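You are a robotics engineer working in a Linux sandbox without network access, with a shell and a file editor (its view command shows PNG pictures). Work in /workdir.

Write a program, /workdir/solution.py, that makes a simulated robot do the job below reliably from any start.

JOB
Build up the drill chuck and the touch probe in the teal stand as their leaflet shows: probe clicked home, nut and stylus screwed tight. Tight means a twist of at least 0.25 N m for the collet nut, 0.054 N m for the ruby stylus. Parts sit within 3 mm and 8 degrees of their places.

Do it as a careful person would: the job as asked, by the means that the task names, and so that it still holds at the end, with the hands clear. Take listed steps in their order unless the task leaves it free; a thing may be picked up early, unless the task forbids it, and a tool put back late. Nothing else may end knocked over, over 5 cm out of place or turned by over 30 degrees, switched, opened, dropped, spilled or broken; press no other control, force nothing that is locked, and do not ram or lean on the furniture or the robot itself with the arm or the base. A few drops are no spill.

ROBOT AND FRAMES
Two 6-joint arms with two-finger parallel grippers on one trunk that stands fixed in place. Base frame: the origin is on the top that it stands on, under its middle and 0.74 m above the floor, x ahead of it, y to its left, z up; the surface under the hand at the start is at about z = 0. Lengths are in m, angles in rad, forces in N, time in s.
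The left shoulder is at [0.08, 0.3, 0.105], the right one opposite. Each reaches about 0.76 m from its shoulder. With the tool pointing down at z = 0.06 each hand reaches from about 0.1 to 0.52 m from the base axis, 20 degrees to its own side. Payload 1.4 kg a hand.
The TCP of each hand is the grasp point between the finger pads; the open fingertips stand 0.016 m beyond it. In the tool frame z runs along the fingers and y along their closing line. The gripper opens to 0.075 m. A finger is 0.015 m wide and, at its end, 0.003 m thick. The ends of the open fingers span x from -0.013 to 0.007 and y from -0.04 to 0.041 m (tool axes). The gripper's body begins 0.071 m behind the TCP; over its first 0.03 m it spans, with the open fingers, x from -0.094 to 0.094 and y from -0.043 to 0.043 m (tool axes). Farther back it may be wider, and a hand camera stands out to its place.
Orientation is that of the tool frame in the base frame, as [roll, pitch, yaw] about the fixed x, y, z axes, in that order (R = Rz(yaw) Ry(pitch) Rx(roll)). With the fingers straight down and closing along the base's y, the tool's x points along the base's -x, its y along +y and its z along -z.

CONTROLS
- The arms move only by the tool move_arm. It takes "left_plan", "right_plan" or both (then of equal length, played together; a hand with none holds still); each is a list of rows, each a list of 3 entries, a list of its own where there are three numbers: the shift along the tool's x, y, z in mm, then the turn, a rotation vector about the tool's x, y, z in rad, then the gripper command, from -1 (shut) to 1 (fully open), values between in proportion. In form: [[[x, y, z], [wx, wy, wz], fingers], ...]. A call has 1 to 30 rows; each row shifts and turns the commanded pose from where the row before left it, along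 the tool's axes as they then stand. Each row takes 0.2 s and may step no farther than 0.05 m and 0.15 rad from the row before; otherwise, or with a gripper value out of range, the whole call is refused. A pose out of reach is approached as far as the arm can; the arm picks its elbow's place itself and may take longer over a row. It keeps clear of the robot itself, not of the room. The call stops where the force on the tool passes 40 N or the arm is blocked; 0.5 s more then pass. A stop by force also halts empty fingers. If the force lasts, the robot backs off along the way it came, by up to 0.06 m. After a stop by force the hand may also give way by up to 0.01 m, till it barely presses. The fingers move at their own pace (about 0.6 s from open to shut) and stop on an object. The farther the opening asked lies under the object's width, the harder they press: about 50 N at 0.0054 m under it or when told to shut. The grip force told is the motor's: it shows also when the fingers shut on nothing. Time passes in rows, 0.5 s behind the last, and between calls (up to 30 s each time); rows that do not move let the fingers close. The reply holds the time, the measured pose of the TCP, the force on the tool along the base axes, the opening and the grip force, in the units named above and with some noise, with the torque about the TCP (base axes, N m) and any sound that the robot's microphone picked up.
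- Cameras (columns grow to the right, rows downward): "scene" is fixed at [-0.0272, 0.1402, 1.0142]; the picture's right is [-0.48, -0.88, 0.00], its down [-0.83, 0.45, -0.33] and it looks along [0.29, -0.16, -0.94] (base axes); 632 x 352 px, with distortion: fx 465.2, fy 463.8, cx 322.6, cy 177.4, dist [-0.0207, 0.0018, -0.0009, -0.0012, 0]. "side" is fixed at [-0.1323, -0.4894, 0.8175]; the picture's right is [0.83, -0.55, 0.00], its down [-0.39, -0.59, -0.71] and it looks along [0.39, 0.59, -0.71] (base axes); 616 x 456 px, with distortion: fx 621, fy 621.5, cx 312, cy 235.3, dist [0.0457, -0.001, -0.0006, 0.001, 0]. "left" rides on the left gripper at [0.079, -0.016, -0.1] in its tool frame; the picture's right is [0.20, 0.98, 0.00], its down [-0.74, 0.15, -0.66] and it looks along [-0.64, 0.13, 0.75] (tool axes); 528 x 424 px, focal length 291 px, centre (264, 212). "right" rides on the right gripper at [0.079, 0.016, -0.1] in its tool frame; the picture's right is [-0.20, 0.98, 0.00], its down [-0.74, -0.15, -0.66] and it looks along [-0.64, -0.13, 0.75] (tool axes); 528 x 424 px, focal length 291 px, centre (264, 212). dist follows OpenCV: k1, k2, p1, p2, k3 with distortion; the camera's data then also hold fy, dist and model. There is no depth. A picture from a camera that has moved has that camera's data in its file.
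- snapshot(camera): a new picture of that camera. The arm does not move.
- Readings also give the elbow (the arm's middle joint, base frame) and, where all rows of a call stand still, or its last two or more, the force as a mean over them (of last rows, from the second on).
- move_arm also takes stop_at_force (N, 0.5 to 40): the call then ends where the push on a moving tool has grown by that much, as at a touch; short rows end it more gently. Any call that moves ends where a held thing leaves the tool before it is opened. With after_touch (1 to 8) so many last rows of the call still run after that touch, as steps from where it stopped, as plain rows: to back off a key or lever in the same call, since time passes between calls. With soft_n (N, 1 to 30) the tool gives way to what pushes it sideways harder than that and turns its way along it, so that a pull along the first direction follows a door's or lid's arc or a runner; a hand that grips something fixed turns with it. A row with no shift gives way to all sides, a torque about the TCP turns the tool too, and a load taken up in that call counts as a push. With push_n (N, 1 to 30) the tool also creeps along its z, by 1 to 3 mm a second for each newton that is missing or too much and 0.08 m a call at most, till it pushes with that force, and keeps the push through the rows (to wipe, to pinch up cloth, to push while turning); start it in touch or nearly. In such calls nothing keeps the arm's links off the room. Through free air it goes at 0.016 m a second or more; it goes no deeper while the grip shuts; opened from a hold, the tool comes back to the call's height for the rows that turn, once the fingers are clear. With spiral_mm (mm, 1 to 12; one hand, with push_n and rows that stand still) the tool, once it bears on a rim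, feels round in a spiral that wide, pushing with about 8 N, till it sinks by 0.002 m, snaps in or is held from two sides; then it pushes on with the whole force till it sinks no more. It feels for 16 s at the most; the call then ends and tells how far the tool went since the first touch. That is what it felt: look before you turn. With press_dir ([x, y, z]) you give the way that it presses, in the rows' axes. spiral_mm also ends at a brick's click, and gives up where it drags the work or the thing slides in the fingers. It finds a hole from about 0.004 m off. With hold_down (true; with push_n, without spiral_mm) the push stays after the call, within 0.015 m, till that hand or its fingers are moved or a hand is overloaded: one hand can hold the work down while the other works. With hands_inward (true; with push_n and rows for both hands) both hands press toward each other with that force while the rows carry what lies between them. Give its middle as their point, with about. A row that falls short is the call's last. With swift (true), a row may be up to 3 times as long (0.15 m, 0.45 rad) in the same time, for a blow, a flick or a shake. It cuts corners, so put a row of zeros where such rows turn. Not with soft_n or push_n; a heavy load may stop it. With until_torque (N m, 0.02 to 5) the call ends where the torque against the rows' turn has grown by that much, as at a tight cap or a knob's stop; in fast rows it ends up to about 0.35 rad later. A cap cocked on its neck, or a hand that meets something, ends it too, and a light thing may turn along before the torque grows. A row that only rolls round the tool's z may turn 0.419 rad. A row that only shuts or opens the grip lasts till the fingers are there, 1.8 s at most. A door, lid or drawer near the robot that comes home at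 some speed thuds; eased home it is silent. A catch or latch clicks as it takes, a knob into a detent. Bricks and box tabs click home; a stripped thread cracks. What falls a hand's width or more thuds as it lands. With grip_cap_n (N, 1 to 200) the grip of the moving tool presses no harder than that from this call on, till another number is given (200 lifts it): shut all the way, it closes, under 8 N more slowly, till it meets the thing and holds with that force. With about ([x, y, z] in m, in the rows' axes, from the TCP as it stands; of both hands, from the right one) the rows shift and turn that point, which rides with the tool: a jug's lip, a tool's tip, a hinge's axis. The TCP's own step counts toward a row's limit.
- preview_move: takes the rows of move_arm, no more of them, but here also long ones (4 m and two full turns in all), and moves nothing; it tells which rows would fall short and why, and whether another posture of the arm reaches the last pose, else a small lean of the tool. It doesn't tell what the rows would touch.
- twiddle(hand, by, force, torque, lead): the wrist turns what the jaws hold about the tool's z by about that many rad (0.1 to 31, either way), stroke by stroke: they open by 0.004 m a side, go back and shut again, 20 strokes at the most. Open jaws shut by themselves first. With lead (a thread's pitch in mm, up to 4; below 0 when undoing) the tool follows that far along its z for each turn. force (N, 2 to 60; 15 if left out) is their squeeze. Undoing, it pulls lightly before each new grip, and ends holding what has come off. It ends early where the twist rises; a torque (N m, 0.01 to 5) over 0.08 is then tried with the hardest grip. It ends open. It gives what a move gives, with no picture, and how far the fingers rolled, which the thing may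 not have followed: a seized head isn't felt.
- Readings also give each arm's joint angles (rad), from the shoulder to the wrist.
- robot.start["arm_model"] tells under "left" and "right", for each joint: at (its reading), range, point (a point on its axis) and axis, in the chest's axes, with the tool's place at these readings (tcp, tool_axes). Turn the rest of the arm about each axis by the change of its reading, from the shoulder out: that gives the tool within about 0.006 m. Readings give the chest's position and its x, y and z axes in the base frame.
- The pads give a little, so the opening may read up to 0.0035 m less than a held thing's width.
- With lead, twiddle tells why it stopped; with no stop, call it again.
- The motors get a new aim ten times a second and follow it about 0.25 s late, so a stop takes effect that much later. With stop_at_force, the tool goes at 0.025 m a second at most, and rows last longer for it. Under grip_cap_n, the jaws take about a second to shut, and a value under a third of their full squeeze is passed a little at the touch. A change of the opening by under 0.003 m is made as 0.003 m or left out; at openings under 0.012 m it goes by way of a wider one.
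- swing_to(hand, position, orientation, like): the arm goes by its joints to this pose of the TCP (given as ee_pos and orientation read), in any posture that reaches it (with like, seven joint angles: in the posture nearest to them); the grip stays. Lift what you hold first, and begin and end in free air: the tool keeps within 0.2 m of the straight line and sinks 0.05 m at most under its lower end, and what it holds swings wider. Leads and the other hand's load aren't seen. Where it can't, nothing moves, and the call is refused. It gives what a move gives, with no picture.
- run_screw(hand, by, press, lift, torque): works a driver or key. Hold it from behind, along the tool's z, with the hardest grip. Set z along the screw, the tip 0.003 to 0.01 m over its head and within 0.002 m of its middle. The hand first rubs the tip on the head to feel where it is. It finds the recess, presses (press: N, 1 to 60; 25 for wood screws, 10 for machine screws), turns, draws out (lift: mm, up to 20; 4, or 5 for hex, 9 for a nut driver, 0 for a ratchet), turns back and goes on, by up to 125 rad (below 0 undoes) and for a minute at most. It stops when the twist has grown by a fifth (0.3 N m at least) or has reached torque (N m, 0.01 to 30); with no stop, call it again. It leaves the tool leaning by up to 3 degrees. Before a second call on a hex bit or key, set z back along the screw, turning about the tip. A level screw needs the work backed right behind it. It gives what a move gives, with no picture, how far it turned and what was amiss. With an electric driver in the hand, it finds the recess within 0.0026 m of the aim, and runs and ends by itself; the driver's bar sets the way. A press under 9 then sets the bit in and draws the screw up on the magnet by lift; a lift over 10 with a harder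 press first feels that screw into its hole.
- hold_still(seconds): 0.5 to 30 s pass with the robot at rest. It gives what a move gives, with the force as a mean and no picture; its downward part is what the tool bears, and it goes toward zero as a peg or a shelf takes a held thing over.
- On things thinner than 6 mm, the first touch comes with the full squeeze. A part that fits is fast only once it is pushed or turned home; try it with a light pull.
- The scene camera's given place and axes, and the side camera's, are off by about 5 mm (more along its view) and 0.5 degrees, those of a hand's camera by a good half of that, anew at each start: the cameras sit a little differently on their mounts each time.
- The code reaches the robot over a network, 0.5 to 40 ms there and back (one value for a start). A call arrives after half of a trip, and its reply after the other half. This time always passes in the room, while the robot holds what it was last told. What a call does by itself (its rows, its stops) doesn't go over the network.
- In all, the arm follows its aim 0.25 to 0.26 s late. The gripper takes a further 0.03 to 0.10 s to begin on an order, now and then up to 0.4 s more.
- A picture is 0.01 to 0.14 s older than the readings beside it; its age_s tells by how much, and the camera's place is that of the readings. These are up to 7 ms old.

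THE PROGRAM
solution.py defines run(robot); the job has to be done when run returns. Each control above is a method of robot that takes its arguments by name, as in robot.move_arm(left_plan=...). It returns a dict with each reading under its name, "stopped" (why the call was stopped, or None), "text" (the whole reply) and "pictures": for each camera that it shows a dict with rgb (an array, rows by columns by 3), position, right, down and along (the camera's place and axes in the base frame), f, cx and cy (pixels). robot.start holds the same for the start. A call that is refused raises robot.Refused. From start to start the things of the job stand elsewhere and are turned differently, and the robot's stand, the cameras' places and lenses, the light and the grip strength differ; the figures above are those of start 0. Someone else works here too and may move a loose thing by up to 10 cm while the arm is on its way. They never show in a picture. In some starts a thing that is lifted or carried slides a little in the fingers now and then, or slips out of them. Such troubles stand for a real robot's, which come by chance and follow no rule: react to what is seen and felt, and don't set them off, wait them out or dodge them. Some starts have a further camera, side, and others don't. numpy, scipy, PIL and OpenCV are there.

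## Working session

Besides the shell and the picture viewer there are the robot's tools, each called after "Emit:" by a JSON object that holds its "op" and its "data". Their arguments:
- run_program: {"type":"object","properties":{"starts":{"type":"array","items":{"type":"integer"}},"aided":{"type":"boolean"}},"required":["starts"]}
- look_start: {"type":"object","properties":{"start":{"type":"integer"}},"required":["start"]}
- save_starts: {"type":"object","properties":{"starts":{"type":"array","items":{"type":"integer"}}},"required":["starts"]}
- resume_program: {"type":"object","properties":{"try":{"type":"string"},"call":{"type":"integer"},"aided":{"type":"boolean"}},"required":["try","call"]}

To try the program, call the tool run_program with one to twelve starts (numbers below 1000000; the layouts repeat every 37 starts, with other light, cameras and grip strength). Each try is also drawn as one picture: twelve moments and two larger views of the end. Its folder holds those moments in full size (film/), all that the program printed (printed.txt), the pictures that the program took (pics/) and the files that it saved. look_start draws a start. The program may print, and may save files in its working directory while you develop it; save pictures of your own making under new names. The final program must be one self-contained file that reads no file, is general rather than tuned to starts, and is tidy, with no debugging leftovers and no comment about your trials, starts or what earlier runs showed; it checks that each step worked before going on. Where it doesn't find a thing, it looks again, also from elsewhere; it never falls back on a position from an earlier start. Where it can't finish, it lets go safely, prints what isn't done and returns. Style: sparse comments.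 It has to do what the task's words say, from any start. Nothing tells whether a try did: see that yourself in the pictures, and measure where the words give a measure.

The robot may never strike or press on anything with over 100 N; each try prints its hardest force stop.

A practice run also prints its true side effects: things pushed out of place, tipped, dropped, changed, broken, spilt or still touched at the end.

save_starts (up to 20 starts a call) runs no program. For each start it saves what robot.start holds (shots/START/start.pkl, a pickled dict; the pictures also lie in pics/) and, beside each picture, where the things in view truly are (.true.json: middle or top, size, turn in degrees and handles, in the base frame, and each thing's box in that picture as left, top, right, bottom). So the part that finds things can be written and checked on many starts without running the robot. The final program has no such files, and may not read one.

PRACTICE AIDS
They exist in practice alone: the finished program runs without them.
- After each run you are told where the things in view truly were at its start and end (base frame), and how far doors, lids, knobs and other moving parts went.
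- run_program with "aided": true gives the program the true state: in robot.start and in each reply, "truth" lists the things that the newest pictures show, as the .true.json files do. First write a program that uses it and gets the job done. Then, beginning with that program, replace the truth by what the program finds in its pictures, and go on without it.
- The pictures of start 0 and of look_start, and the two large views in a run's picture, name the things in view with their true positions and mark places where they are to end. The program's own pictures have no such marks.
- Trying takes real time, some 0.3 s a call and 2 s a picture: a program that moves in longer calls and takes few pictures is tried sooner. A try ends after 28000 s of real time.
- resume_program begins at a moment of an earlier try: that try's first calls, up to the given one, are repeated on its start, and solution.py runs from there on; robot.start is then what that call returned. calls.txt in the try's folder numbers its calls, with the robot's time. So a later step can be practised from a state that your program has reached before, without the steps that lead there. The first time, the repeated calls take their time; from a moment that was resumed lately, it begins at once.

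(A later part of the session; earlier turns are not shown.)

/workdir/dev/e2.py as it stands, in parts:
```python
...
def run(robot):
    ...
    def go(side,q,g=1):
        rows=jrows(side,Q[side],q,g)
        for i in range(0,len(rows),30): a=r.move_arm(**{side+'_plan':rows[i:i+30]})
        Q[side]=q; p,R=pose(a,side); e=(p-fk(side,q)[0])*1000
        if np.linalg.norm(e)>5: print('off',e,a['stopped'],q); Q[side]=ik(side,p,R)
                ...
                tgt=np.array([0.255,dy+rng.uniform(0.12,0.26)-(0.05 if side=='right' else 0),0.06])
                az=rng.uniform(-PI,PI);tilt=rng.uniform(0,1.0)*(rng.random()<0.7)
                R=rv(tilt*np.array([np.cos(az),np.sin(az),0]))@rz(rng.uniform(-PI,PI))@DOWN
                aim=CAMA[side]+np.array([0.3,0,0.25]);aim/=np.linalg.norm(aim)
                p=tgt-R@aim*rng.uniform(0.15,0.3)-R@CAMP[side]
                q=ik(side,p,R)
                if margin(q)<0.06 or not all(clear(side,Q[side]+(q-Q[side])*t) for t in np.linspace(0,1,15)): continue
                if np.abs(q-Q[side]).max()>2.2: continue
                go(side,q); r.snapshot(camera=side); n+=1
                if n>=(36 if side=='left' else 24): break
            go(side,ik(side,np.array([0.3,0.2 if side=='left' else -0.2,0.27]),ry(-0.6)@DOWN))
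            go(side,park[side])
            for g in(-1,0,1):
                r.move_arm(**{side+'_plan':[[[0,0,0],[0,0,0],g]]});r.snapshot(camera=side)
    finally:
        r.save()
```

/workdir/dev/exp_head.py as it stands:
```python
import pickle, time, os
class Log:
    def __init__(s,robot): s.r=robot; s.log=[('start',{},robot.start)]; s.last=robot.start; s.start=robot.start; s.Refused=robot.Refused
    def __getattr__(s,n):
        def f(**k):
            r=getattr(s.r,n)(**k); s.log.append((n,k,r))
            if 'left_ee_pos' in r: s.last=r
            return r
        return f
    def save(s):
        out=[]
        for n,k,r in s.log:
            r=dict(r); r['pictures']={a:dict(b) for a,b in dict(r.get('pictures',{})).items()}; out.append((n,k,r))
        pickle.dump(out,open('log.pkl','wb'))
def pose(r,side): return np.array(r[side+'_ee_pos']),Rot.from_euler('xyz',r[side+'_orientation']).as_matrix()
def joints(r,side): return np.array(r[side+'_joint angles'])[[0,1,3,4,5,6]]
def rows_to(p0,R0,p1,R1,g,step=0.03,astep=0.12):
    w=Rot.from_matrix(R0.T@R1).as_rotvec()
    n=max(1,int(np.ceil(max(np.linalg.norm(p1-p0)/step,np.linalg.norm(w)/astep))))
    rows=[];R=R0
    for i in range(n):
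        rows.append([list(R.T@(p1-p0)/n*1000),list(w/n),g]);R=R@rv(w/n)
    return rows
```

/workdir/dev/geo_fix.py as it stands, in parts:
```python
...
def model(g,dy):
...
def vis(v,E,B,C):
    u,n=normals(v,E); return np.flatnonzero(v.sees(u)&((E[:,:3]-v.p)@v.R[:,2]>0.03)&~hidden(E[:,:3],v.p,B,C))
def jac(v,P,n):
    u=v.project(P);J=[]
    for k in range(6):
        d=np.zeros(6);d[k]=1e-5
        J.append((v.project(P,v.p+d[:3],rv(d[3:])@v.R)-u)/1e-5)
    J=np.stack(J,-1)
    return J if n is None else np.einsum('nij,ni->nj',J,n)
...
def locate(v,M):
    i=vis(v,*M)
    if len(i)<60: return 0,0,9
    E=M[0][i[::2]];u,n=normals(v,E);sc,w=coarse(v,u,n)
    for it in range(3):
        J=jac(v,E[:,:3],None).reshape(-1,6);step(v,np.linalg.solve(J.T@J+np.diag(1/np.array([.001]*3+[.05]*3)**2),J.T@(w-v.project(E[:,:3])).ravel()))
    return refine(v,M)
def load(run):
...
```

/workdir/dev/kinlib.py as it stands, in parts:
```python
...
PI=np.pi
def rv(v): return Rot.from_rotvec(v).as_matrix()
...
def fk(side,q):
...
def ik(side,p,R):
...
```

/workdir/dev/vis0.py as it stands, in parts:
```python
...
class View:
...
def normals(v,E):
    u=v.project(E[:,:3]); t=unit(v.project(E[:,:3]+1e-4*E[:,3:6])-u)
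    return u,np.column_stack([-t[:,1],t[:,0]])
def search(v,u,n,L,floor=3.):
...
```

```bash
cd /workdir; cat > dev/armfit.py <<'E'
from vis0 import *
from scipy.optimize import least_squares
D=pickle.load(open('dev/D.pkl','rb'))
def logR(R): return Rot.from_matrix(R).as_rotvec()
MT={}
for s in('left','right'):
    P=[];Rs=[]
    for d in D:
        if d['side']!=s: continue
        p=np.array(d['read'][s+'_ee_pos']);R=Rot.from_euler('xyz',d['read'][s+'_orientation']).as_matrix()
        P.append(R.T@(d['p0']-p));Rs.append(R.T@d['R0'])
    MT[s]=(np.mean(P,0),Rot.from_matrix(Rs).mean().as_matrix());print(s,MT[s][0].round(5),np.std(P,0),logR(MT[s][1]).round(5), MT[s][1].T)
def chain(side,q):
    s=1 if side=='right' else -1
    p=np.array([0.06,-0.3*s,0.105]);R=np.eye(3);F=[]
    for off,ax,a in(((0,0,0),(0,0,s),q[0]),((.02,0,0),(0,1,0),q[1]),((0,0,.264),(0,1,0),q[2]-PI/2),((.245,0,.06),(0,1,0),q[3]-PI/2),((0,0,-.074),(-s,0,0),q[4]-PI/2),((0,0,0),(0,0,-s),q[5])):
        p=p+R@off;R=R@rv(np.array(ax)*a);F.append((p,R,R@ax))
    return F
MASS=[(1,1.47,(0,0,.13)),(2,.98,(.12,0,.054)),(3,.47,(0,0,-.058)),(4,.4,(0,0,-.004)),(5,.7,(0,0,-.07))]
def grav(side,q):
    F=chain(side,q);t=np.zeros(6)
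    for k,m,c in MASS:
        c=F[k][0]+F[k][1]@c
        for j in range(k+1): t[j]+=np.cross(c-F[j][0],[0,0,-9.81*m])@F[j][2]
    return t
for d in D:
    s=d['side'];R=d['R0']@MT[s][1].T;d['qq']=ik(s,d['p0']-R@MT[s][0],R);d['tau']=grav(s,d['qq']);d['dir']=np.sign(d['q']-d['qprev'])
    d['S']=np.linalg.cholesky(np.linalg.inv(np.linalg.inv(d['H'])*0.25+np.diag([1e-4]*3+[3e-4]*3)**2)).T
print(np.std([d['qq']-d['q'] for d in D],0),np.mean([d['qq']-d['q'] for d in D],0))
def cam(d,dq,m):
    s=d['side'];p,R=fk(s,d['qq']+dq);return p+R@(MT[s][0]+m[:3]),R@rv(m[3:])@MT[s][1]
def err(d,dq,m):
    p,R=cam(d,dq,m);return np.r_[d['p']-p,logR(d['R']@R.T)]
if __name__=='__main__':
  for run in sorted({d['run'] for d in D}):
    for s in('left','right'):
        DD=[d for d in D if d['run']==run and d['side']==s]
        for name,use in(('off',[]),('flex',['c']),('flex+sign',['c','b']),('all',['c','b','d'])):
            def f(x,raw=False):
                r=[]
                for d in DD:
                    dq=x[:6]+('c' in use)*x[12:18]*d['tau']+('b' in use)*x[18:24]*np.tanh(d['tau']/0.03)+('d' in use)*x[24:30]*d['dir']
                    e=err(d,dq,x[6:12]);r.append(e if raw else d['S']@e)
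                return np.array(r) if raw else np.r_[np.concatenate(r),x/np.r_[[.03]*6,[.003]*3,[.005]*3,[.02]*6,[.01]*6,[.01]*6]]
            o=least_squares(f,np.zeros(30),loss='soft_l1',max_nfev=12,x_scale=.01);e=f(o.x,True)
            print(run[-7:],s,name,len(DD),'cost %.0f'%o.cost,(e.std(0)*1000).round(2))
            if name in('flex','all'): print('   ',(o.x*1000).round(1).reshape(5,6)[:3 if name=='flex' else 5].tolist())
E
time python3 dev/armfit.py
```

```text
left [ 0.0787 -0.0163 -0.1007] [0.0006 0.0006 0.0003] [-0.5997 -0.4885  1.3036] [[ 0.2029  0.9792  0.0002]
 [-0.7382  0.1531 -0.6569]
 [-0.6433  0.1331  0.7539]]
right [ 0.0789  0.0164 -0.1001] [0.0008 0.0008 0.0003] [-0.5146 -0.6327  1.6893] [[-0.2025  0.9793  0.0005]
 [-0.7387 -0.1524 -0.6566]
 [-0.6429 -0.1334  0.7542]]
[0.0026 0.0032 0.0036 0.0019 0.0015 0.0027] [ 0.0002 -0.0002 -0.     -0.0005  0.0003  0.0004]
_start0 left off 35 cost 1240 [1.26 1.74 1.3  4.45 6.04 2.96]
_start0 left flex 35 cost 1249 [1.69 1.97 1.16 4.87 5.89 3.  ]
    [[-15.2, 12.2, -0.6, 6.7, 27.9, -7.5], [-0.7, -1.5, -9.0, 0.4, 10.1, 7.6], [0.0, 0.3, 3.9, 5.6, -1.4, 0.0]]
_start0 left flex+sign 35 cost 1207 [1.54 2.12 1.22 6.17 5.6  3.31]
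_start0 left all 35 cost 1025 [1.17 2.12 1.33 5.32 4.38 2.63]
    [[-13.1, 10.7, -0.6, 9.6, 27.6, -6.1], [-0.7, -0.3, -8.3, 1.2, 8.2, 6.1], [0.0, -0.4, 2.7, 3.1, -1.6, -0.0], [-0.0, 10.5, -0.6, 3.7, -4.5, -0.0], [-1.5, -2.8, -1.5, 1.1, 0.2, -1.2]]
_start0 right off 22 cost 726 [1.76 2.1  0.92 4.02 5.75 4.59]
_start0 right flex 22 cost 1052 [2.36 3.06 1.07 3.3  5.99 4.74]
    [[-18.3, 3.6, 1.3, 6.2, 11.9, 2.5], [-0.8, -1.4, -4.2, 2.2, 3.1, 2.6], [-0.0, 1.2, 5.9, 2.1, -0.8, 0.0]]
_start0 right flex+sign 22 cost 859 [2.37 2.65 0.96 4.47 6.41 4.58]
_start0 right all 22 cost 760 [2.14 2.62 1.05 4.22 6.85 3.05]
    [[-19.8, 4.8, 0.8, 5.8, 12.4, 1.8], [-0.1, -1.8, -3.1, 0.7, 4.7, 2.0], [-0.0, 1.1, 4.5, 3.2, -1.2, 0.0], [-0.0, 2.5, 0.8, 4.3, -2.8, -0.0], [-2.3, -1.4, -0.6, 1.7, 0.6, -1.4]]
_start4 left off 36 cost 783 [1.01 0.85 0.74 2.4  3.81 3.63]
_start4 left flex 36 cost 741 [1.03 0.69 0.75 2.74 3.3  3.64]
    [[-13.1, 5.1, -1.8, 9.1, 0.8, 0.7], [4.4, -3.0, -1.6, 1.0, 1.0, -0.4], [-0.0, 0.2, 1.0, 9.0, -3.5, 0.0]]
_start4 left flex+sign 36 cost 662 [0.93 0.72 0.74 2.87 3.22 3.66]
_start4 left all 36 cost 540 [1.1  0.6  0.77 2.32 2.73 2.02]
    [[-14.0, 2.1, -0.3, 7.0, -1.1, 0.6], [4.0, -3.2, -2.5, 1.4, 0.5, -0.2], [-0.0, 0.3, 1.4, 3.0, -2.7, -0.0], [0.0, 2.1, -0.3, 2.5, -0.4, 0.0], [-2.7, -0.3, 0.0, -0.7, -2.0, -1.7]]
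_start4 right off 19 cost 1045 [1.47 2.59 1.9  6.53 7.07 4.22]
_start4 right flex 19 cost 2614 [2.16 3.1  1.5  4.64 5.08 3.99]
    [[-3.1, 0.8, 1.3, 3.2, 5.1, -5.0], [0.2, -1.3, -8.0, 1.6, 0.9, -4.8], [0.0, 0.0, 7.2, 1.3, -0.1, 0.0]]
_start4 right flex+sign 19 cost 1709 [3.42 3.77 1.88 4.52 5.34 4.48]
_start4 right all 19 cost 1095 [2.01 3.56 2.4  5.74 7.92 4.13]
    [[-15.0, 5.7, 0.7, 6.3, 16.4, -16.4], [1.2, 0.2, -12.0, 0.6, 4.9, -16.3], [0.0, 2.1, 3.6, 2.2, -0.2, -0.0], [-0.0, 5.7, 0.7, 2.8, 1.8, -0.0], [-1.9, -7.3, 1.7, 1.9, 3.8, -3.0]]
_start7 left off 27 cost 1350 [2.32 1.7  1.23 5.29 8.68 6.65]
_start7 left flex 27 cost 1844 [2.32 1.63 1.46 6.81 9.68 6.4 ]
    [[-16.1, 7.3, 0.5, 5.6, 30.9, -8.8], [2.8, -1.0, -8.7, -4.3, 5.5, 8.8], [0.0, 1.8, 5.4, 4.6, -0.7, 0.0]]
_start7 left flex+sign 27 cost 1575 [3.24 1.69 1.38 6.04 7.72 5.93]
_start7 left all 27 cost 1450 [2.53 1.73 1.88 7.59 6.78 5.81]
    [[-18.0, 7.9, 0.3, 5.1, 31.1, -9.5], [2.6, -2.9, -8.3, -2.3, 4.1, 9.7], [0.0, 0.8, 5.1, 4.7, 0.0, -0.0], [-0.0, 7.5, 0.3, 4.5, 2.5, 0.0], [-3.1, -8.3, -4.9, 0.3, 7.4, -1.2]]
_start7 right off 23 cost 788 [1.67 1.53 0.82 5.38 6.45 5.06]
_start7 right flex 23 cost 706 [1.37 1.24 0.77 3.94 5.3  5.09]
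    [[9.7, 17.7, -2.1, -1.1, 32.5, -2.0], [-0.7, -3.6, 1.5, -2.8, 5.0, -1.2], [-0.0, -0.5, 0.5, 9.0, -1.7, 0.0]]
_start7 right flex+sign 23 cost 929 [1.78 1.71 1.03 7.56 8.62 4.8 ]
_start7 right all 23 cost 682 [1.06 0.98 0.73 4.82 5.77 2.37]
    [[9.0, 12.3, -0.9, -0.9, 27.3, -2.9], [-1.4, -3.9, 2.2, -2.5, 6.8, -2.2], [0.0, -0.5, 0.5, 2.2, -0.7, 0.0], [-0.0, 0.8, -0.9, 2.5, -1.8, 0.0], [-3.3, 0.8, -1.1, -1.7, -2.1, -1.8]]
_start9 left off 36 cost 1147 [1.07 0.81 1.2  4.01 4.95 5.18]
_start9 left flex 36 cost 1020 [1.38 0.84 1.16 3.82 4.45 5.55]
    [[-6.7, -4.4, -18.9, 17.3, -0.3, 4.1], [1.2, -1.0, 3.5, 9.2, 2.2, 0.1], [0.0, 1.9, 2.7, 11.6, 18.1, 0.0]]
_start9 left flex+sign 36 cost 1023 [1.21 0.75 1.21 3.76 3.98 5.4 ]
_start9 left all 36 cost 944 [1.36 0.59 1.21 3.29 3.48 3.84]
    [[-6.7, -0.3, -0.6, 8.0, -1.7, 2.6], [0.8, -1.6, 1.4, 7.9, 2.6, -2.2], [0.0, 1.5, 0.7, 7.1, 0.9, -0.0], [0.0, -0.3, -0.6, 4.3, 1.7, 0.0], [-1.9, -0.9, -0.5, -0.4, -1.3, -2.5]]
_start9 right off 22 cost 774 [1.12 1.78 0.93 5.16 5.08 4.92]
_start9 right flex 22 cost 692 [0.9  1.44 1.01 5.1  6.2  4.81]
    [[-8.9, 0.3, -0.8, 0.7, -31.9, -29.9], [0.6, -2.9, 1.6, 3.4, 4.1, -29.1], [0.0, 0.3, 1.1, 13.1, -5.3, 0.0]]
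_start9 right flex+sign 22 cost 1545 [ 1.42  1.4   2.56 10.41 15.42  6.49]
_start9 right all 22 cost 1167 [ 1.2   1.71  2.06  9.57 12.41  4.11]
    [[6.9, -0.0, 0.3, 0.3, -14.7, -20.4], [0.4, -3.1, 1.6, -3.9, 2.8, -19.9], [0.0, 0.1, 0.8, 0.3, -1.2, -0.0], [-0.0, -1.2, 0.3, 4.1, -1.9, 0.0], [-1.7, -1.0, -1.6, -1.2, -2.1, -3.0]]
real	0m21.841s
user	0m22.001s
sys	0m0.040s
```

```bash
cd /workdir; cat > tmp/a.py <<'E'
import sys; sys.path.insert(0,'dev')
from vis0 import *
for s in('left','right'):
    P=[];Rs=[]
    for i in range(40):
        d=pickle.load(open(f'shots/{i}/start.pkl','rb'));v=View(d['pictures'][s])
        p=np.array(d[s+'_ee_pos']);R=Rot.from_euler('xyz',d[s+'_orientation']).as_matrix()
        P.append(R.T@(v.p-p));Rs.append(R.T@v.R)
    m=Rot.from_matrix(Rs).mean()
    print(s,np.mean(P,0).round(5).tolist(),np.std(P,0),m.as_matrix().T.round(5).tolist(),(Rot.from_matrix(Rs)*m.inv()).as_rotvec().std(0))
E
python3 tmp/a.py
python3 - <<'E'
s=open('/workdir/dev/e2.py').read()
s=s.replace("go(side,q); r.snapshot(camera=side); n+=1","go(side,q)\n                for k in range(4 if n<4 else 1):\n                    a=r.hold_still(seconds=0.8)\n                    if n<4: print(k,joints(a,side)-q,a[side+'_ee_pos'])\n                r.snapshot(camera=side); n+=1")
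s=s.replace("36 if side=='left' else 24","50 if side=='left' else 30")
open('/workdir/dev/e2.py','w').write(s)
E
cat dev/kinlib.py dev/exp_head.py dev/e2.py > solution.py
```

```text
left [0.07876, -0.01644, -0.10081] [0.0008 0.0006 0.0001] [[0.20257, 0.97927, 0.00021], [-0.73859, 0.15292, -0.65658], [-0.643, 0.13285, 0.75426]] [0.0009 0.001  0.001 ]
right [0.07862, 0.01624, -0.10022] [0.0009 0.0008 0.0001] [[-0.20309, 0.97916, 0.00033], [-0.73861, -0.15298, -0.65655], [-0.64282, -0.13358, 0.75428]] [0.0011 0.0011 0.0011]
```

Emit:
{"op": "run_program", "data": {"starts": [0,7,9], "aided": true}}

```text
start 0: the program ran to its end; ended at 349 s after 285 calls; force stops 0; side effects: none; picture: runs/006_start0/film.png
truly, at the start (base frame, m): collet chuck middle [0.347, 0.047, 0.022], turned 165.0 degrees; gold collet middle [0.127, 0.047, 0.016], turned -58.0 degrees; twist drill middle [0.199, -0.14, 0.052], turned -90.0 degrees; probe shank middle [0.409, 0.224, 0.018], turned 171.0 degrees; collet nut middle [0.271, -0.085, 0.032], turned -100.0 degrees; touch probe middle [0.38, 0.127, 0.02], turned 4.0 degrees; ruby stylus middle [0.261, -0.14, 0.047], turned -90.0 degrees; aluminium billet middle [0.301, -0.3, 0.018], turned -2.0 degrees; brass wedge middle [0.303, -0.219, 0.016], turned -87.0 degrees; leaflet middle [0.514, -0.48, 0.133], turned -90.0 degrees; fixed jaw middle [0.21, -0.302, 0.011], turned -92.0 degrees; sliding jaw middle [0.21, -0.238, 0.011], turned -92.0 degrees; leaflet middle [0.53, 0.072, 0.133], turned -90.0 degrees; aluminium billet middle [0.301, -0.66, 0.018], turned 2.0 degrees; fixed jaw middle [0.21, -0.658, 0.011], turned 92.0 degrees
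truly, at the end (base frame, m): collet chuck middle [0.347, 0.047, 0.022], turned 165.0 degrees; gold collet middle [0.127, 0.047, 0.016], turned -58.0 degrees; twist drill middle [0.199, -0.14, 0.052], turned -90.0 degrees; probe shank middle [0.409, 0.224, 0.018], turned 171.0 degrees; collet nut middle [0.271, -0.085, 0.032], turned -100.0 degrees; touch probe middle [0.38, 0.127, 0.02], turned 4.0 degrees; ruby stylus middle [0.261, -0.14, 0.047], turned -90.0 degrees; aluminium billet middle [0.301, -0.3, 0.018], turned -2.0 degrees; fixed jaw middle [0.21, -0.302, 0.011], turned -92.0 degrees; sliding jaw middle [0.21, -0.238, 0.011], turned -92.0 degrees; brass wedge middle [0.303, -0.219, 0.016], turned -87.0 degrees; leaflet middle [0.514, -0.48, 0.133], turned -90.0 degrees; aluminium billet middle [0.301, -0.66, 0.018], turned 2.0 degrees; fixed jaw middle [0.21, -0.658, 0.011], turned 92.0 degrees; sliding jaw middle [0.21, -0.722, 0.011], turned 92.0 degrees
0 [-0.0039 -0.0061  0.0105 -0.0119 -0.0088 -0.0026] [0.2764, 0.0131, 0.1308]
1 [-0.0039 -0.0061  0.0105 -0.0119 -0.0088 -0.0026] [0.2764, 0.0131, 0.1307]
2 [-0.0039 -0.0061  0.0105 -0.0119 -0.0088 -0.0026] [0.2764, 0.0131, 0.1307]
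3 [-0.0039 -0.0061  0.0105 -0.0119 -0.0088 -0.0026] [0.2764, 0.0131, 0.1307]
0 [-0.0014  0.0095 -0.0071  0.005   0.0002  0.0074] [0.2468, 0.0998, 0.1406]
1 [-0.0014  0.0095 -0.0071  0.005   0.0002  0.0074] [0.2468, 0.0998, 0.1406]
2 [-0.0014  0.0095 -0.0071  0.005   0.0002  0.0074] [0.2468, 0.0998, 0.1406]
3 [-0.0014  0.0095 -0.0071  0.005   0.0002  0.0074] [0.2468, 0.0998, 0.1405]
0 [ 0.003  -0.0038  0.0033  0.0018  0.0028 -0.0012] [0.2636, 0.0314, 0.1634]
1 [ 0.003  -0.0038  0.0033  0.0018  0.0028 -0.0012] [0.2637, 0.0314, 0.1634]
2 [ 0.003  -0.0038  0.0033  0.0018  0.0028 -0.0012] [0.2637, 0.0314, 0.1634]
3 [ 0.003  -0.0038  0.0033  0.0018  0.0028 -0.0012] [0.2637, 0.0313, 0.1634]
0 [-0.0001  0.0087 -0.0087  0.0085 -0.0035  0.0055] [0.2141, 0.0329, 0.1609]
1 [-0.0001  0.0087 -0.0087  0.0085 -0.0035  0.0055] [0.2141, 0.0329, 0.1609]
2 [-0.0001  0.0087 -0.0087  0.0085 -0.0035  0.0055] [0.2141, 0.0329, 0.1609]
3 [-0.0001  0.0087 -0.0067  0.0085 -0.0035  0.0055] [0.2141, 0.0329, 0.1608]
0 [-0.0007 -0.0011 -0.0001 -0.001   0.0078  0.003 ] [0.2444, -0.0755, 0.1502]
1 [-0.0007 -0.0011 -0.0001 -0.001   0.0078  0.003 ] [0.2444, -0.0755, 0.1502]
2 [-0.0007 -0.0011 -0.0001 -0.003   0.0078  0.003 ] [0.2443, -0.0755, 0.1502]
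3 [-0.0007 -0.0011 -0.0001 -0.003   0.0078  0.003 ] [0.2443, -0.0755, 0.1501]
0 [ 0.0031  0.0078 -0.0066 -0.0015  0.0059 -0.0091] [0.2081, -0.1662, 0.1629]
1 [ 0.0031  0.0078 -0.0066 -0.0015  0.0059 -0.0091] [0.2081, -0.1662, 0.1628]
2 [ 0.0031  0.0078 -0.0056 -0.0015  0.0059 -0.0091] [0.2081, -0.1662, 0.1628]
3 [ 0.0031  0.0078 -0.0056 -0.0015  0.0059 -0.0091] [0.2081, -0.1662, 0.1628]
0 [-0.0006 -0.0047  0.0048 -0.0034 -0.0019 -0.001 ] [0.2296, -0.0075, 0.191]
1 [-0.0006 -0.0047  0.0048 -0.0034 -0.0019 -0.001 ] [0.2296, -0.0075, 0.191]
2 [ 0.0014 -0.0047  0.0048 -0.0034 -0.0019 -0.001 ] [0.2296, -0.0075, 0.191]
3 [ 0.0014 -0.0047  0.0048 -0.0034 -0.0019 -0.001 ] [0.2295, -0.0074, 0.1911]
0 [ 0.0014 -0.0047 -0.0022 -0.0031 -0.0085  0.0022] [0.2554, -0.0248, 0.1618]
1 [ 0.0014 -0.0047 -0.0022 -0.0031 -0.0085  0.0022] [0.2554, -0.0248, 0.1618]
2 [ 0.0014 -0.0047 -0.0022 -0.0031 -0.0085  0.0022] [0.2554, -0.0248, 0.1618]
3 [ 0.0014 -0.0047 -0.0022 -0.0031 -0.0085  0.0022] [0.2555, -0.0248, 0.1618]

start 7: the program ran to its end; ended at 337 s after 285 calls; force stops 0; side effects: none; picture: runs/006_start7/film.png
truly, at the start (base frame, m): collet chuck middle [0.123, 0.165, 0.022], turned -162.0 degrees; gold collet middle [0.175, -0.013, 0.016], turned -99.0 degrees; twist drill middle [0.199, -0.19, 0.052], turned -90.0 degrees; probe shank middle [0.352, -0.011, 0.02], turned 27.0 degrees; collet nut middle [0.251, -0.143, 0.032], turned -82.0 degrees; touch probe middle [0.346, 0.11, 0.02], turned -102.0 degrees; ruby stylus middle [0.261, -0.19, 0.047], turned -90.0 degrees; brass wedge middle [0.303, -0.269, 0.016], turned -87.0 degrees; aluminium billet middle [0.301, -0.35, 0.018], turned -2.0 degrees; sliding jaw middle [0.21, -0.288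, 0.011], turned -92.0 degrees; fixed jaw middle [0.21, -0.352, 0.011], turned -92.0 degrees; leaflet middle [0.514, -0.53, 0.133], turned -90.0 degrees; leaflet middle [0.525, 0.006, 0.133], turned -92.0 degrees; aluminium billet middle [0.301, -0.71, 0.018], turned 2.0 degrees
truly, at the end (base frame, m): collet chuck middle [0.123, 0.165, 0.022], turned -162.0 degrees; gold collet middle [0.175, -0.013, 0.016], turned -99.0 degrees; twist drill middle [0.199, -0.19, 0.052], turned -90.0 degrees; probe shank middle [0.352, -0.011, 0.02], turned 27.0 degrees; collet nut middle [0.251, -0.143, 0.032], turned -82.0 degrees; touch probe middle [0.346, 0.11, 0.02], turned -102.0 degrees; ruby stylus middle [0.261, -0.19, 0.047], turned -90.0 degrees; aluminium billet middle [0.301, -0.35, 0.018], turned -2.0 degrees; fixed jaw middle [0.21, -0.352, 0.011], turned -92.0 degrees; sliding jaw middle [0.21, -0.288, 0.011], turned -92.0 degrees; brass wedge middle [0.303, -0.269, 0.016], turned -87.0 degrees; leaflet middle [0.514, -0.53, 0.133], turned -90.0 degrees; aluminium billet middle [0.301, -0.71, 0.018], turned 2.0 degrees; fixed jaw middle [0.21, -0.708, 0.011], turned 92.0 degrees; sliding jaw middle [0.21, -0.772, 0.011], turned 92.0 degrees
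0 [ 0.0046 -0.0068  0.0076 -0.0111  0.      0.0002] [0.2898, 0.0433, 0.1666]
1 [ 0.0046 -0.0068  0.0076 -0.0111  0.      0.0002] [0.2898, 0.0433, 0.1666]
2 [ 0.0046 -0.0068  0.0076 -0.0111  0.      0.0002] [0.2898, 0.0433, 0.1666]
3 [ 0.0046 -0.0068  0.0076 -0.0111  0.      0.0002] [0.2898, 0.0433, 0.1666]
0 [-0.0028  0.0093 -0.0087  0.0034 -0.005  -0.0016] [0.2673, 0.0598, 0.1491]
1 [-0.0028  0.0093 -0.0087  0.0034 -0.005  -0.0016] [0.2673, 0.0598, 0.1491]
2 [-0.0028  0.0093 -0.0087  0.0034 -0.005  -0.0016] [0.2672, 0.0598, 0.1491]
3 [-0.0028  0.0093 -0.0087  0.0034 -0.005  -0.0016] [0.2672, 0.0598, 0.1491]
0 [ 0.0014  0.0024 -0.0065  0.0049 -0.0045  0.0087] [0.2345, 0.0048, 0.1449]
1 [ 0.0014  0.0024 -0.0065  0.0049 -0.0045  0.0087] [0.2346, 0.0047, 0.1449]
2 [ 0.0014  0.0024 -0.0065  0.0049 -0.0045  0.0087] [0.2346, 0.0047, 0.1449]
3 [ 0.0014  0.0024 -0.0065  0.0049 -0.0045  0.0087] [0.2346, 0.0047, 0.1449]
0 [ 0.0009  0.0044 -0.0069  0.0073  0.0014  0.0002] [0.2345, 0.0226, 0.1955]
1 [ 0.0009  0.0044 -0.0069  0.0073  0.0014  0.0002] [0.2345, 0.0226, 0.1955]
2 [ 0.0009  0.0044 -0.0069  0.0073  0.0014  0.0002] [0.2345, 0.0226, 0.1955]
3 [ 0.0009  0.0044 -0.0069  0.0073  0.0014  0.0002] [0.2345, 0.0226, 0.1955]
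0 [ 0.0006 -0.002  -0.0054  0.0018 -0.0038  0.0062] [0.2382, 0.0096, 0.1498]
1 [ 0.0006 -0.002  -0.0054  0.0018 -0.0038  0.0062] [0.2382, 0.0096, 0.1498]
2 [ 0.0006 -0.002  -0.0054  0.0018 -0.0038  0.0062] [0.2382, 0.0096, 0.1497]
3 [ 0.0006 -0.002  -0.0054  0.0018 -0.0038  0.0062] [0.2381, 0.0097, 0.1497]
0 [-0.019  -0.0036 -0.0075  0.0185 -0.0113 -0.0147] [0.2053, -0.1432, 0.1861]
1 [-0.019  -0.0036 -0.0055  0.0165 -0.0113 -0.0147] [0.2053, -0.1432, 0.186]
2 [-0.019  -0.0036 -0.0055  0.0165 -0.0113 -0.0147] [0.2053, -0.1432, 0.186]
3 [-0.019  -0.0036 -0.0055  0.0165 -0.0113 -0.0147] [0.2053, -0.1433, 0.186]
0 [-0.0027 -0.0092  0.0107 -0.0111  0.0052 -0.0055] [0.2456, 0.0008, 0.1325]
1 [-0.0027 -0.0092  0.0107 -0.0111  0.0052 -0.0055] [0.2456, 0.0008, 0.1325]
2 [-0.0027 -0.0092  0.0097 -0.0111  0.0052 -0.0055] [0.2457, 0.0008, 0.1325]
3 [-0.0027 -0.0072  0.0097 -0.0111  0.0052 -0.0055] [0.2457, 0.0008, 0.1325]
0 [-0.0029  0.0037 -0.0033  0.003   0.0032  0.0026] [0.2432, -0.0872, 0.1564]
1 [-0.0029  0.0037 -0.0033  0.003   0.0032  0.0026] [0.2432, -0.0872, 0.1564]
2 [-0.0029  0.0037 -0.0033  0.003   0.0032  0.0026] [0.2432, -0.0873, 0.1564]
3 [-0.0029  0.0037 -0.0033  0.003   0.0032  0.0026] [0.2432, -0.0873, 0.1563]

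start 9: the program ran to its end; ended at 358 s after 285 calls; force stops 0; side effects: none; picture: runs/006_start9/film.png
truly, at the start (base frame, m): collet chuck middle [0.359, -0.082, 0.022], turned 121.0 degrees; gold collet middle [0.121, -0.082, 0.016], turned 37.0 degrees; twist drill middle [0.199, -0.24, 0.052], turned -90.0 degrees; probe shank middle [0.15, 0.166, 0.02], turned 66.0 degrees; collet nut middle [0.262, -0.186, 0.032], turned -96.0 degrees; touch probe middle [0.304, 0.081, 0.02], turned -130.0 degrees; ruby stylus middle [0.261, -0.24, 0.047], turned -90.0 degrees; brass wedge middle [0.303, -0.319, 0.016], turned -87.0 degrees; aluminium billet middle [0.301, -0.4, 0.018], turned -2.0 degrees; sliding jaw middle [0.21, -0.338, 0.011], turned -92.0 degrees; fixed jaw middle [0.21, -0.402, 0.011], turned -92.0 degrees; leaflet middle [0.522, 0.015, 0.133], turned -90.0 degrees; leaflet middle [0.514, -0.58, 0.133], turned -90.0 degrees
truly, at the end (base frame, m): collet chuck middle [0.359, -0.082, 0.022], turned 121.0 degrees; gold collet middle [0.121, -0.082, 0.016], turned 37.0 degrees; twist drill middle [0.199, -0.24, 0.052], turned -90.0 degrees; probe shank middle [0.15, 0.166, 0.02], turned 66.0 degrees; collet nut middle [0.262, -0.186, 0.032], turned -96.0 degrees; touch probe middle [0.304, 0.081, 0.02], turned -130.0 degrees; ruby stylus middle [0.261, -0.24, 0.047], turned -90.0 degrees; aluminium billet middle [0.301, -0.4, 0.018], turned -2.0 degrees; fixed jaw middle [0.21, -0.402, 0.011], turned -92.0 degrees; sliding jaw middle [0.21, -0.338, 0.011], turned -92.0 degrees; brass wedge middle [0.303, -0.319, 0.016], turned -87.0 degrees; leaflet middle [0.514, -0.58, 0.133], turned -90.0 degrees; aluminium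 billet middle [0.301, -0.76, 0.018], turned 2.0 degrees; fixed jaw middle [0.21, -0.758, 0.011], turned 92.0 degrees
.0191, 0.2081]
2 [-0.0051  0.002  -0.0096  0.0134  0.0034 -0.0039] [0.2546, -0.0191, 0.2081]
3 [-0.0051  0.002  -0.0096  0.0134  0.0034 -0.0039] [0.2546, -0.0191, 0.2082]
0 [-0.0014  0.0031 -0.0064  0.0068 -0.0028  0.004 ] [0.2157, 0.0707, 0.148]
1 [-0.0054  0.0031 -0.0074  0.0068 -0.0028  0.003 ] [0.2166, 0.0711, 0.1483]
2 [-0.0034  0.0031 -0.0064  0.0068 -0.0028  0.004 ] [0.2158, 0.0707, 0.1481]
3 [-0.0034  0.0031 -0.0064  0.0068 -0.0028  0.004 ] [0.2158, 0.0707, 0.148]
0 [-0.0007 -0.0072  0.0111 -0.0124 -0.0052 -0.0063] [0.2717, 0.0186, 0.1468]
1 [-0.0007 -0.0072  0.0111 -0.0124 -0.0052 -0.0063] [0.2718, 0.0186, 0.1468]
2 [-0.0007 -0.0072  0.0111 -0.0124 -0.0052 -0.0063] [0.2718, 0.0185, 0.1468]
3 [-0.0007 -0.0072  0.0111 -0.0124 -0.0052 -0.0063] [0.2718, 0.0185, 0.1468]
0 [ 0.0032  0.006  -0.006   0.0061  0.0036  0.011 ] [0.2267, 0.0489, 0.1454]
1 [ 0.0052  0.006  -0.006   0.0061  0.0036  0.011 ] [0.2266, 0.0489, 0.1454]
2 [ 0.0052  0.006  -0.006   0.0061  0.0036  0.011 ] [0.2266, 0.0489, 0.1453]
3 [ 0.0052  0.006  -0.006   0.0061  0.0036  0.011 ] [0.2266, 0.0489, 0.1453]
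off [ 1.3468 -0.2509 -5.0478] None [1.0419 0.2793 1.0857 1.4606 1.463  0.1203]
off [-2.4611 -1.0299  4.444 ] None [ 1.17    0.3253  1.3023  1.2182  1.5608 -0.5843]
0 [ 0.0028  0.0001  0.004  -0.0128 -0.0038  0.0022] [0.2582, -0.1007, 0.1564]
1 [ 0.0028  0.0001  0.004  -0.0128 -0.0038  0.0022] [0.2582, -0.1006, 0.1564]
2 [ 0.0028  0.0001  0.004  -0.0128 -0.0038  0.0022] [0.2582, -0.1006, 0.1564]
3 [ 0.0028  0.0001  0.004  -0.0128 -0.0038  0.0022] [0.2582, -0.1006, 0.1564]
0 [-0.0028  0.0102 -0.0048  0.0004 -0.0058  0.0037] [0.2376, -0.1021, 0.1651]
1 [-0.0028  0.0102 -0.0048  0.0004 -0.0058  0.0037] [0.2376, -0.1021, 0.1651]
2 [-0.0028  0.0102 -0.0048  0.0004 -0.0058  0.0037] [0.2376, -0.1021, 0.1651]
3 [-0.0028  0.0102 -0.0048  0.0004 -0.0058  0.0037] [0.2375, -0.1021, 0.165]
0 [ 0.0169  0.0119 -0.0066 -0.0028  0.0145  0.0118] [0.1925, -0.1795, 0.1532]
1 [ 0.0169  0.0119 -0.0066 -0.0028  0.0145  0.0118] [0.1925, -0.1795, 0.1531]
2 [ 0.0169  0.0119 -0.0066 -0.0028  0.0145  0.0118] [0.1925, -0.1795, 0.1531]
3 [ 0.0169  0.0119 -0.0066 -0.0028  0.0145  0.0118] [0.1925, -0.1795, 0.153]
0 [ 0.0003 -0.0046  0.0024 -0.0023 -0.0059  0.0093] [0.2397, -0.0394, 0.159]
1 [ 0.0003 -0.0046  0.0024 -0.0023 -0.0059  0.0093] [0.2397, -0.0394, 0.159]
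2 [ 0.0003 -0.0046  0.0024 -0.0023 -0.0059  0.0093] [0.2397, -0.0393, 0.159]
3 [ 0.0003 -0.0046  0.0024 -0.0023 -0.0059  0.0093] [0.2397, -0.0393, 0.1591]
```

```bash
cd /workdir; cat > dev/mkD.py <<'E'
from geo_fix import *
G=dict(tx=.257,ty=.2105,hx=.032,hy=.080,hz=.072,bx=.0412,by=.0945,bz=.007,sy=.0472,ro=.024,ri=.016,rz=.080,
 lx=.0222,ly=.0472,lz=.0443,lh=.0084,gx=.267,gy=.3863,ghx=.075,ghy=.0302,ghz=.0717,gbx=.088,gby=.036,gbz=.0045,gs=.0422,gro=.024,gri=.0165,grz=.078,
 px=.2622,py=.0297,phx=.09,phy=.055,pz=.0197,h1x=.199,h1y=.0598,h1r=.0114,h2x=.3235,h2y=.0297,h2r=.0105)
if __name__=='__main__':
  D=[]
  for run in sys.argv[1:]:
    for v in load(run):
        f=locate(v,model(G,v.dy))
        if f[0]<150 or f[1]<0.7: continue
        M=model(G,v.dy);E=M[0][vis(v,*M)];u,n=normals(v,E);o,w=search(v,u,n,2);J=jac(v,E[:,:3],n);W=w/(1+(o/.6)**2)**2
        D.append(dict(run=v.run,k=v.k,side=v.side,q=v.q,qprev=v.qprev,p=v.p,R=v.R,p0=v.p0,R0=v.R0,H=J.T@(J*W[:,None]),read={a:b for a,b in v.read.items() if a not in('pictures','text','truth')},fit=f))
  for a,b in zip(D,D[1:]): b['qprev']=a['q'] if a['side']==b['side'] else b['q']
  pickle.dump(D,open('dev/D.pkl','wb'));print(len(D))
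E
python3 dev/mkD.py runs/006_start*; cat > tmp/a.py <<'E'
import sys; sys.path.insert(0,'dev')
from vis0 import *
D=pickle.load(open('dev/D.pkl','rb'))
for run in sorted({d['run'] for d in D}):
  for s in('left','right'):
    P=[];Rs=[];Q=[]
    for d in D:
        if d['side']!=s or d['run']!=run: continue
        p=np.array(d['read'][s+'_ee_pos']);R=Rot.from_euler('xyz',d['read'][s+'_orientation']).as_matrix()
        P.append(R.T@(d['p0']-p));Rs.append(R.T@d['R0']);Q.append(ik(s,p,R)-d['q'])
    m=Rot.from_matrix(Rs).mean()
    print(s,np.mean(P,0)*1000,np.std(P,0)*1000,(Rot.from_matrix(Rs)*m.inv()).as_rotvec().std(0),np.mean(Q,0),np.std(Q,0))
print(np.array(P[:8])*1000)
E
python3 tmp/a.py
```

```text
228
left [  78.2225  -16.1099 -100.7715] [0.696  0.8355 0.2745] [0.0008 0.0008 0.0006] [-0.0001  0.     -0.0002  0.0003  0.      0.0004] [0.0008 0.0011 0.0012 0.0011 0.0009 0.0008]
right [ 78.1717  16.2835 -99.7573] [0.735  1.0599 0.3518] [0.0007 0.001  0.0007] [-0.0001 -0.0002  0.0002  0.     -0.0004 -0.0002] [0.0008 0.0008 0.001  0.001  0.0011 0.0009]
left [  78.6848  -16.7032 -100.4402] [0.5902 0.544  0.2815] [0.001  0.0009 0.0007] [ 0.0001 -0.0002 -0.      0.0004 -0.0001 -0.0003] [0.0007 0.0011 0.0012 0.0012 0.0009 0.001 ]
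right [  79.2509   16.2426 -100.1943] [0.4996 0.6001 0.213 ] [0.0008 0.001  0.0005] [ 0.0001 -0.0001 -0.0003  0.0004  0.     -0.0002] [0.0008 0.0007 0.0012 0.001  0.001  0.0009]
left [  78.8204  -16.3234 -100.8343] [0.3618 0.4722 0.1911] [0.0014 0.0011 0.0007] [ 0.0002 -0.0002  0.0001  0.0001 -0.      0.0002] [0.0008 0.0011 0.0014 0.001  0.0009 0.001 ]
right [  78.6813   16.7307 -100.1899] [0.6003 0.5197 0.1823] [0.0012 0.0011 0.0007] [ 0.0001 -0.0001 -0.0002  0.      0.0003  0.0004] [0.0008 0.0009 0.0012 0.0008 0.0007 0.0009]
[[  79.1079   17.0021 -100.2958]
 [  78.4167   17.2889 -100.2554]
 [  78.8685   17.0397 -100.2694]
 [  77.9405   16.0138 -100.2097]
 [  78.9478   17.0407 -100.1873]
 [  78.3536   17.1646 -100.0669]
 [  78.485    17.2253 -100.5714]
 [  77.6326   16.2625 -100.2315]]
```

```bash
cd /workdir; cat > tmp/a.py <<'E'
import sys; sys.path.insert(0,'dev')
from vis0 import *
D=pickle.load(open('dev/D.pkl','rb'))
for run in sorted({d['run'] for d in D}):
  for s in('left','right'):
    A=[];b=[];e=[];A2=[];b2=[]
    for d in D:
        if d['side']!=s or d['run']!=run: continue
        p=np.array(d['read'][s+'_ee_pos']);R=Rot.from_euler('xyz',d['read'][s+'_orientation']).as_matrix()
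        A.append(np.hstack([R,np.eye(3)]));b.append(d['p0']-p)
        pf,Rf=fk(s,d['q']);e.append(np.r_[pf-p,Rot.from_matrix(Rf@R.T).as_rotvec()])
        A2.append(np.hstack([Rf,np.eye(3)]));b2.append(d['p0']-pf)
    for A,b in((A,b),(A2,b2)):
        A=np.vstack(A);b=np.concatenate(b);x=np.linalg.lstsq(A,b)[0];print(s,x*1000,(A@x-b).reshape(-1,3).std(0)*1000)
    print('   fk-ee',np.mean(e,0)*1000,np.std(e,0)*1000)
E
python3 tmp/a.py
```

```text
left [  78.6969  -16.3016 -100.1548    1.1297   -0.0112    0.7448] [0.1685 0.1256 0.1566]
left [  78.6833  -16.3462 -100.0176    1.141     0.0719    0.9177] [0.1834 0.1471 0.2046]
   fk-ee [-0.0163 -0.058  -0.0374 -0.1294 -0.1406 -0.5161] [0.2089 0.2085 0.2521 1.0205 1.0428 0.9525]
right [  78.676    16.2904 -100.1863    0.9897    1.0779    0.0476] [0.1743 0.1622 0.16  ]
right [  78.6567   16.254  -100.2617    0.9794    1.094    -0.0153] [0.1743 0.1527 0.2212]
   fk-ee [ 0.0414  0.004  -0.0101 -0.1634 -0.2447 -0.1866] [0.2137 0.1481 0.253  1.009  1.0984 0.938 ]
left [  78.6904  -16.2563 -100.0597   -0.1402   -0.7901    0.5862] [0.1759 0.1804 0.1302]
left [ 78.6791 -16.2548 -99.9824  -0.2152  -0.7132   0.734 ] [0.1925 0.1629 0.1986]
   fk-ee [ 0.0897 -0.0389 -0.0682  0.0452 -0.1315  0.3262] [0.2451 0.1818 0.2092 1.0219 0.9828 0.9208]
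right [  78.6565   16.3263 -100.2853    0.4713   -0.8391   -0.1542] [0.1445 0.167  0.1577]
right [  78.7205   16.3311 -100.4182    0.4303   -0.8099   -0.1717] [0.1664 0.2038 0.1932]
   fk-ee [ 0.0473  0.007  -0.0919 -0.0203 -0.005  -0.3074] [0.1746 0.2643 0.2464 1.1709 0.9402 0.6961]
left [ 78.6761 -16.3159 -99.9353  -0.2466   0.787    0.6756] [0.1806 0.1724 0.1437]
left [  78.6725  -16.319  -100.1888   -0.3272    0.6903    0.4955] [0.1882 0.2186 0.2553]
   fk-ee [ 0.0907 -0.0012 -0.0208  0.0358 -0.078   0.0016] [0.2294 0.2597 0.3215 1.1    0.9957 1.0316]
right [  78.6456   16.2709 -100.1579   -0.8121    0.4063    0.0119] [0.1298 0.1488 0.1171]
right [  78.6612   16.2304 -100.4032   -0.851     0.5135   -0.1995] [0.1499 0.19   0.2431]
   fk-ee [-0.0076 -0.0296 -0.0553 -0.0786  0.2675  0.3141] [0.2266 0.2057 0.261  1.0645 0.8844 1.1166]
```

```bash
cd /workdir; cat > dev/armfit.py <<'E'
from vis0 import *
D=pickle.load(open('dev/D.pkl','rb'))
def logR(R): return Rot.from_matrix(R).as_rotvec()
def mount(s):
    k=1 if s=='left' else -1
    return np.array([0.07867,-0.0163*k,-0.1002]),Rot.from_matrix(np.array([[0.2028*k,0.9792,0],[-0.7386,0.153*k,-0.6566],[-0.6429,0.1332*k,0.7543]]).T).as_matrix()
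MT={s:mount(s) for s in('left','right')}
def chain(side,q):
    s=1 if side=='right' else -1
    p=np.array([0.06,-0.3*s,0.105]);R=np.eye(3);F=[]
    for off,ax,a in(((0,0,0),(0,0,s),q[0]),((.02,0,0),(0,1,0),q[1]),((0,0,.264),(0,1,0),q[2]-PI/2),((.245,0,.06),(0,1,0),q[3]-PI/2),((0,0,-.074),(-s,0,0),q[4]-PI/2),((0,0,0),(0,0,-s),q[5])):
        p=p+R@off;R=R@rv(np.array(ax)*a);F.append((p,R,R@ax))
    return F
MASS=[(1,1.47,(0,0,.13)),(2,.98,(.12,0,.054)),(3,.47,(0,0,-.058)),(4,.4,(0,0,-.004)),(5,.7,(0,0,-.07))]
def grav(side,q):
    F=chain(side,q);t=np.zeros(6)
    for k,m,c in MASS:
        c=F[k][0]+F[k][1]@c
        for j in range(k+1): t[j]+=np.cross(c-F[j][0],[0,0,-9.81*m])@F[j][2]
    return t
for d in D:
    s=d['side'];p=np.array(d['read'][s+'_ee_pos']);R=Rot.from_euler('xyz',d['read'][s+'_orientation']).as_matrix()
    d['qq']=ik(s,p,R);d['tau']=grav(s,d['qq']);d['dir']=np.sign(d['q']-d['qprev']);d['tp']=p;d['tR']=R
    d['S']=np.linalg.cholesky(np.linalg.inv(np.linalg.inv(d['H'])*0.25+np.diag([2e-4]*3+[6e-4]*3)**2)).T
def cam(d,dq,m):
    s=d['side'];p,R=fk(s,d['qq']+dq);return p+R@(MT[s][0]+m[:3]),R@rv(m[3:])@MT[s][1]
def err(d,dq,m):
    p,R=cam(d,dq,m);return np.r_[d['p']-p,logR(d['R']@R.T)]
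def gn(f,x,prior,n=4):
    for i in range(n):
        r=f(x);J=np.column_stack([(f(x+1e-6*e)-r)/1e-6 for e in np.eye(len(x))]);w=1/(1+(r/3)**2) if i>1 else r*0+1
        x=x-np.linalg.solve(J.T@(J*w[:,None])+np.diag(1/prior**2),J.T@(w*r)+x/prior**2)
    return x,np.sqrt((f(x)**2).mean())
if __name__=='__main__':
  for run in sorted({d['run'] for d in D}):
    for s in('left','right'):
        DD=[d for d in D if d['run']==run and d['side']==s]
        for use in('','c','cb','cd','cw','cbdw'):
            def f(x,raw=False):
                r=[]
                for d in DD:
                    dq=x[:6]+('c' in use)*x[12:18]*d['tau']+('b' in use)*x[18:24]*np.tanh(d['tau']/0.03)+('d' in use)*x[24:30]*d['dir']
                    e=err(d,dq,x[6:12])
                    if 'w' in use: e=e-np.r_[x[30:33]+np.cross(x[33:36],d['p']-[.25,0,0]),x[33:36]]
                    r.append(e if raw else d['S']@e)
                return np.array(r) if raw else np.concatenate(r)
            x,c=gn(f,np.zeros(36),np.r_[[.04]*6,[.003]*3,[.005]*3,[.02]*6,[.01]*6,[.01]*6,[.003]*3,[.005]*3]);e=f(x,True)
            print(run[-7:],s,use,len(DD),'chi %.2f'%c,(e.std(0)*1000).round(2))
            if use in('cbdw',): print('   ',(x*1000).round(1).reshape(6,6).tolist())
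E
time python3 dev/armfit.py
```

```text
_start0 left  49 chi 6.12 [1.05 1.73 2.18 3.85 6.28 3.2 ]
_start0 left c 49 chi 4.72 [1.   1.73 1.43 6.45 4.57 3.12]
_start0 left cb 49 chi 4.63 [1.   1.78 1.47 6.37 4.24 3.11]
_start0 left cd 49 chi 4.54 [0.97 1.72 1.43 6.37 4.36 2.32]
_start0 left cw 49 chi 2.02 [0.69 0.48 0.45 1.48 2.92 2.51]
_start0 left cbdw 49 chi 1.50 [0.56 0.39 0.47 1.33 2.84 1.5 ]
    [[-1.8, -1.1, -8.7, 45.7, 21.8, 7.2], [-0.4, -0.5, -4.0, 1.6, 2.5, 0.1], [0.0, 0.7, 2.8, 3.2, 10.2, 0.0], [0.0, 3.7, -0.5, 1.8, 0.8, 0.0], [-2.0, -0.3, 0.1, -0.3, -0.7, -0.5], [10.9, -2.2, 0.9, -2.2, -13.6, -8.1]]
_start0 right  29 chi 5.14 [1.34 1.67 1.55 4.15 5.99 4.61]
_start0 right c 29 chi 4.75 [1.34 1.7  1.37 6.07 4.91 4.83]
_start0 right cb 29 chi 4.73 [1.36 1.71 1.41 6.02 4.76 4.86]
_start0 right cd 29 chi 4.41 [1.46 1.62 1.28 6.25 4.9  3.46]
_start0 right cw 29 chi 2.42 [0.53 0.84 0.48 3.1  2.67 2.43]
_start0 right cbdw 29 chi 1.61 [0.54 0.83 0.47 2.99 2.94 1.29]
    [[-8.5, -0.6, -10.0, 57.3, 2.9, 23.1], [-0.5, -3.0, 3.5, 1.2, -0.1, 1.4], [0.0, 0.8, 0.7, 7.6, 16.2, 0.0], [0.0, 4.2, -0.6, 1.1, 1.4, 0.0], [-2.2, -0.1, 0.5, 0.1, -0.3, -0.1], [11.2, 1.4, -1.7, -0.7, -13.7, 8.5]]
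_start7 left  41 chi 7.22 [1.32 1.53 3.   4.31 4.16 5.85]
_start7 left c 41 chi 6.06 [1.41 1.5  2.32 6.47 4.44 5.61]
_start7 left cb 41 chi 5.88 [1.39 1.53 2.26 6.09 3.92 5.52]
_start7 left cd 41 chi 5.91 [1.32 1.48 2.29 6.52 4.43 5.42]
_start7 left cw 41 chi 2.75 [0.78 0.7  1.04 2.39 2.76 2.3 ]
_start7 left cbdw 41 chi 2.34 [0.58 0.74 1.03 1.77 2.45 1.87]
    [[-4.2, 6.4, 1.6, 45.4, 18.8, 8.3], [2.7, -1.4, -4.5, 1.1, 0.8, 0.2], [0.0, 0.9, 1.8, 5.4, 18.1, 0.0], [0.0, 5.8, 0.1, 3.0, 0.3, 0.0], [-1.9, -0.6, 0.3, 0.0, -0.6, -0.4], [13.6, -2.5, 1.6, 2.1, -27.4, -10.9]]
_start7 right  30 chi 3.92 [1.   0.92 1.06 5.06 3.48 3.56]
_start7 right c 30 chi 3.76 [1.   0.88 0.97 4.84 3.72 3.55]
_start7 right cb 30 chi 3.70 [1.02 0.86 0.97 4.73 3.93 3.49]
_start7 right cd 30 chi 3.32 [0.84 0.88 0.9  4.85 3.85 3.05]
_start7 right cw 30 chi 2.57 [0.74 0.75 0.7  4.14 3.24 2.48]
_start7 right cbdw 30 chi 1.97 [0.62 0.8  0.69 3.91 3.37 1.39]
    [[3.5, 2.8, -4.4, 9.4, 24.9, -9.4], [-0.1, -3.8, 2.5, -4.1, -4.4, 1.1], [0.0, 0.8, 1.8, 2.7, 12.4, 0.0], [0.0, 0.0, -0.3, 1.2, 0.0, 0.0], [-2.1, -0.5, 0.0, -0.7, -0.5, -0.5], [4.2, 2.0, 0.5, -4.0, -17.6, 1.8]]
_start9 left  50 chi 4.71 [0.85 0.62 1.57 3.24 3.9  4.33]
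_start9 left c 50 chi 4.21 [1.13 0.62 1.4  2.27 3.93 4.42]
_start9 left cb 50 chi 4.22 [1.13 0.62 1.4  2.3  3.99 4.42]
_start9 left cd 50 chi 4.04 [1.18 0.53 1.35 2.49 3.89 3.77]
_start9 left cw 50 chi 2.13 [0.77 0.46 0.65 1.69 3.32 2.32]
_start9 left cbdw 50 chi 1.44 [0.56 0.29 0.64 1.42 2.83 1.1 ]
    [[-7.5, 12.6, -5.5, 9.6, -16.0, 12.3], [0.9, -1.1, 0.9, 6.6, 0.6, 0.1], [0.0, 0.8, 1.8, 0.3, 13.0, 0.0], [0.0, 0.8, -0.3, 3.3, 0.6, 0.0], [-2.1, -0.1, 0.5, -0.3, -0.5, -0.1], [4.5, 2.3, 3.5, 1.3, -26.1, -3.6]]
_start9 right  29 chi 4.38 [0.87 1.18 1.03 4.44 4.17 4.42]
_start9 right c 29 chi 4.30 [0.84 1.12 1.   4.31 4.12 4.39]
_start9 right cb 29 chi 4.21 [1.05 1.05 1.04 5.01 3.57 4.5 ]
_start9 right cd 29 chi 3.97 [0.8  1.   1.07 4.43 3.79 3.75]
_start9 right cw 29 chi 2.57 [0.66 0.93 0.61 3.16 2.82 2.18]
_start9 right cbdw 29 chi 2.12 [0.62 0.85 0.54 3.08 2.84 1.39]
    [[-12.8, 5.9, -11.8, 7.7, -46.6, -57.5], [0.8, 0.5, -0.2, 4.5, 0.4, -1.0], [0.0, 0.9, 2.4, 3.8, 7.1, 0.0], [0.0, 2.2, -0.7, 0.5, 1.2, 0.0], [-2.0, -0.7, -0.3, -0.1, -0.3, -0.3], [3.3, -1.6, 0.1, -5.7, -20.8, 2.4]]
real	0m16.791s
user	0m16.987s
sys	0m0.008s
```

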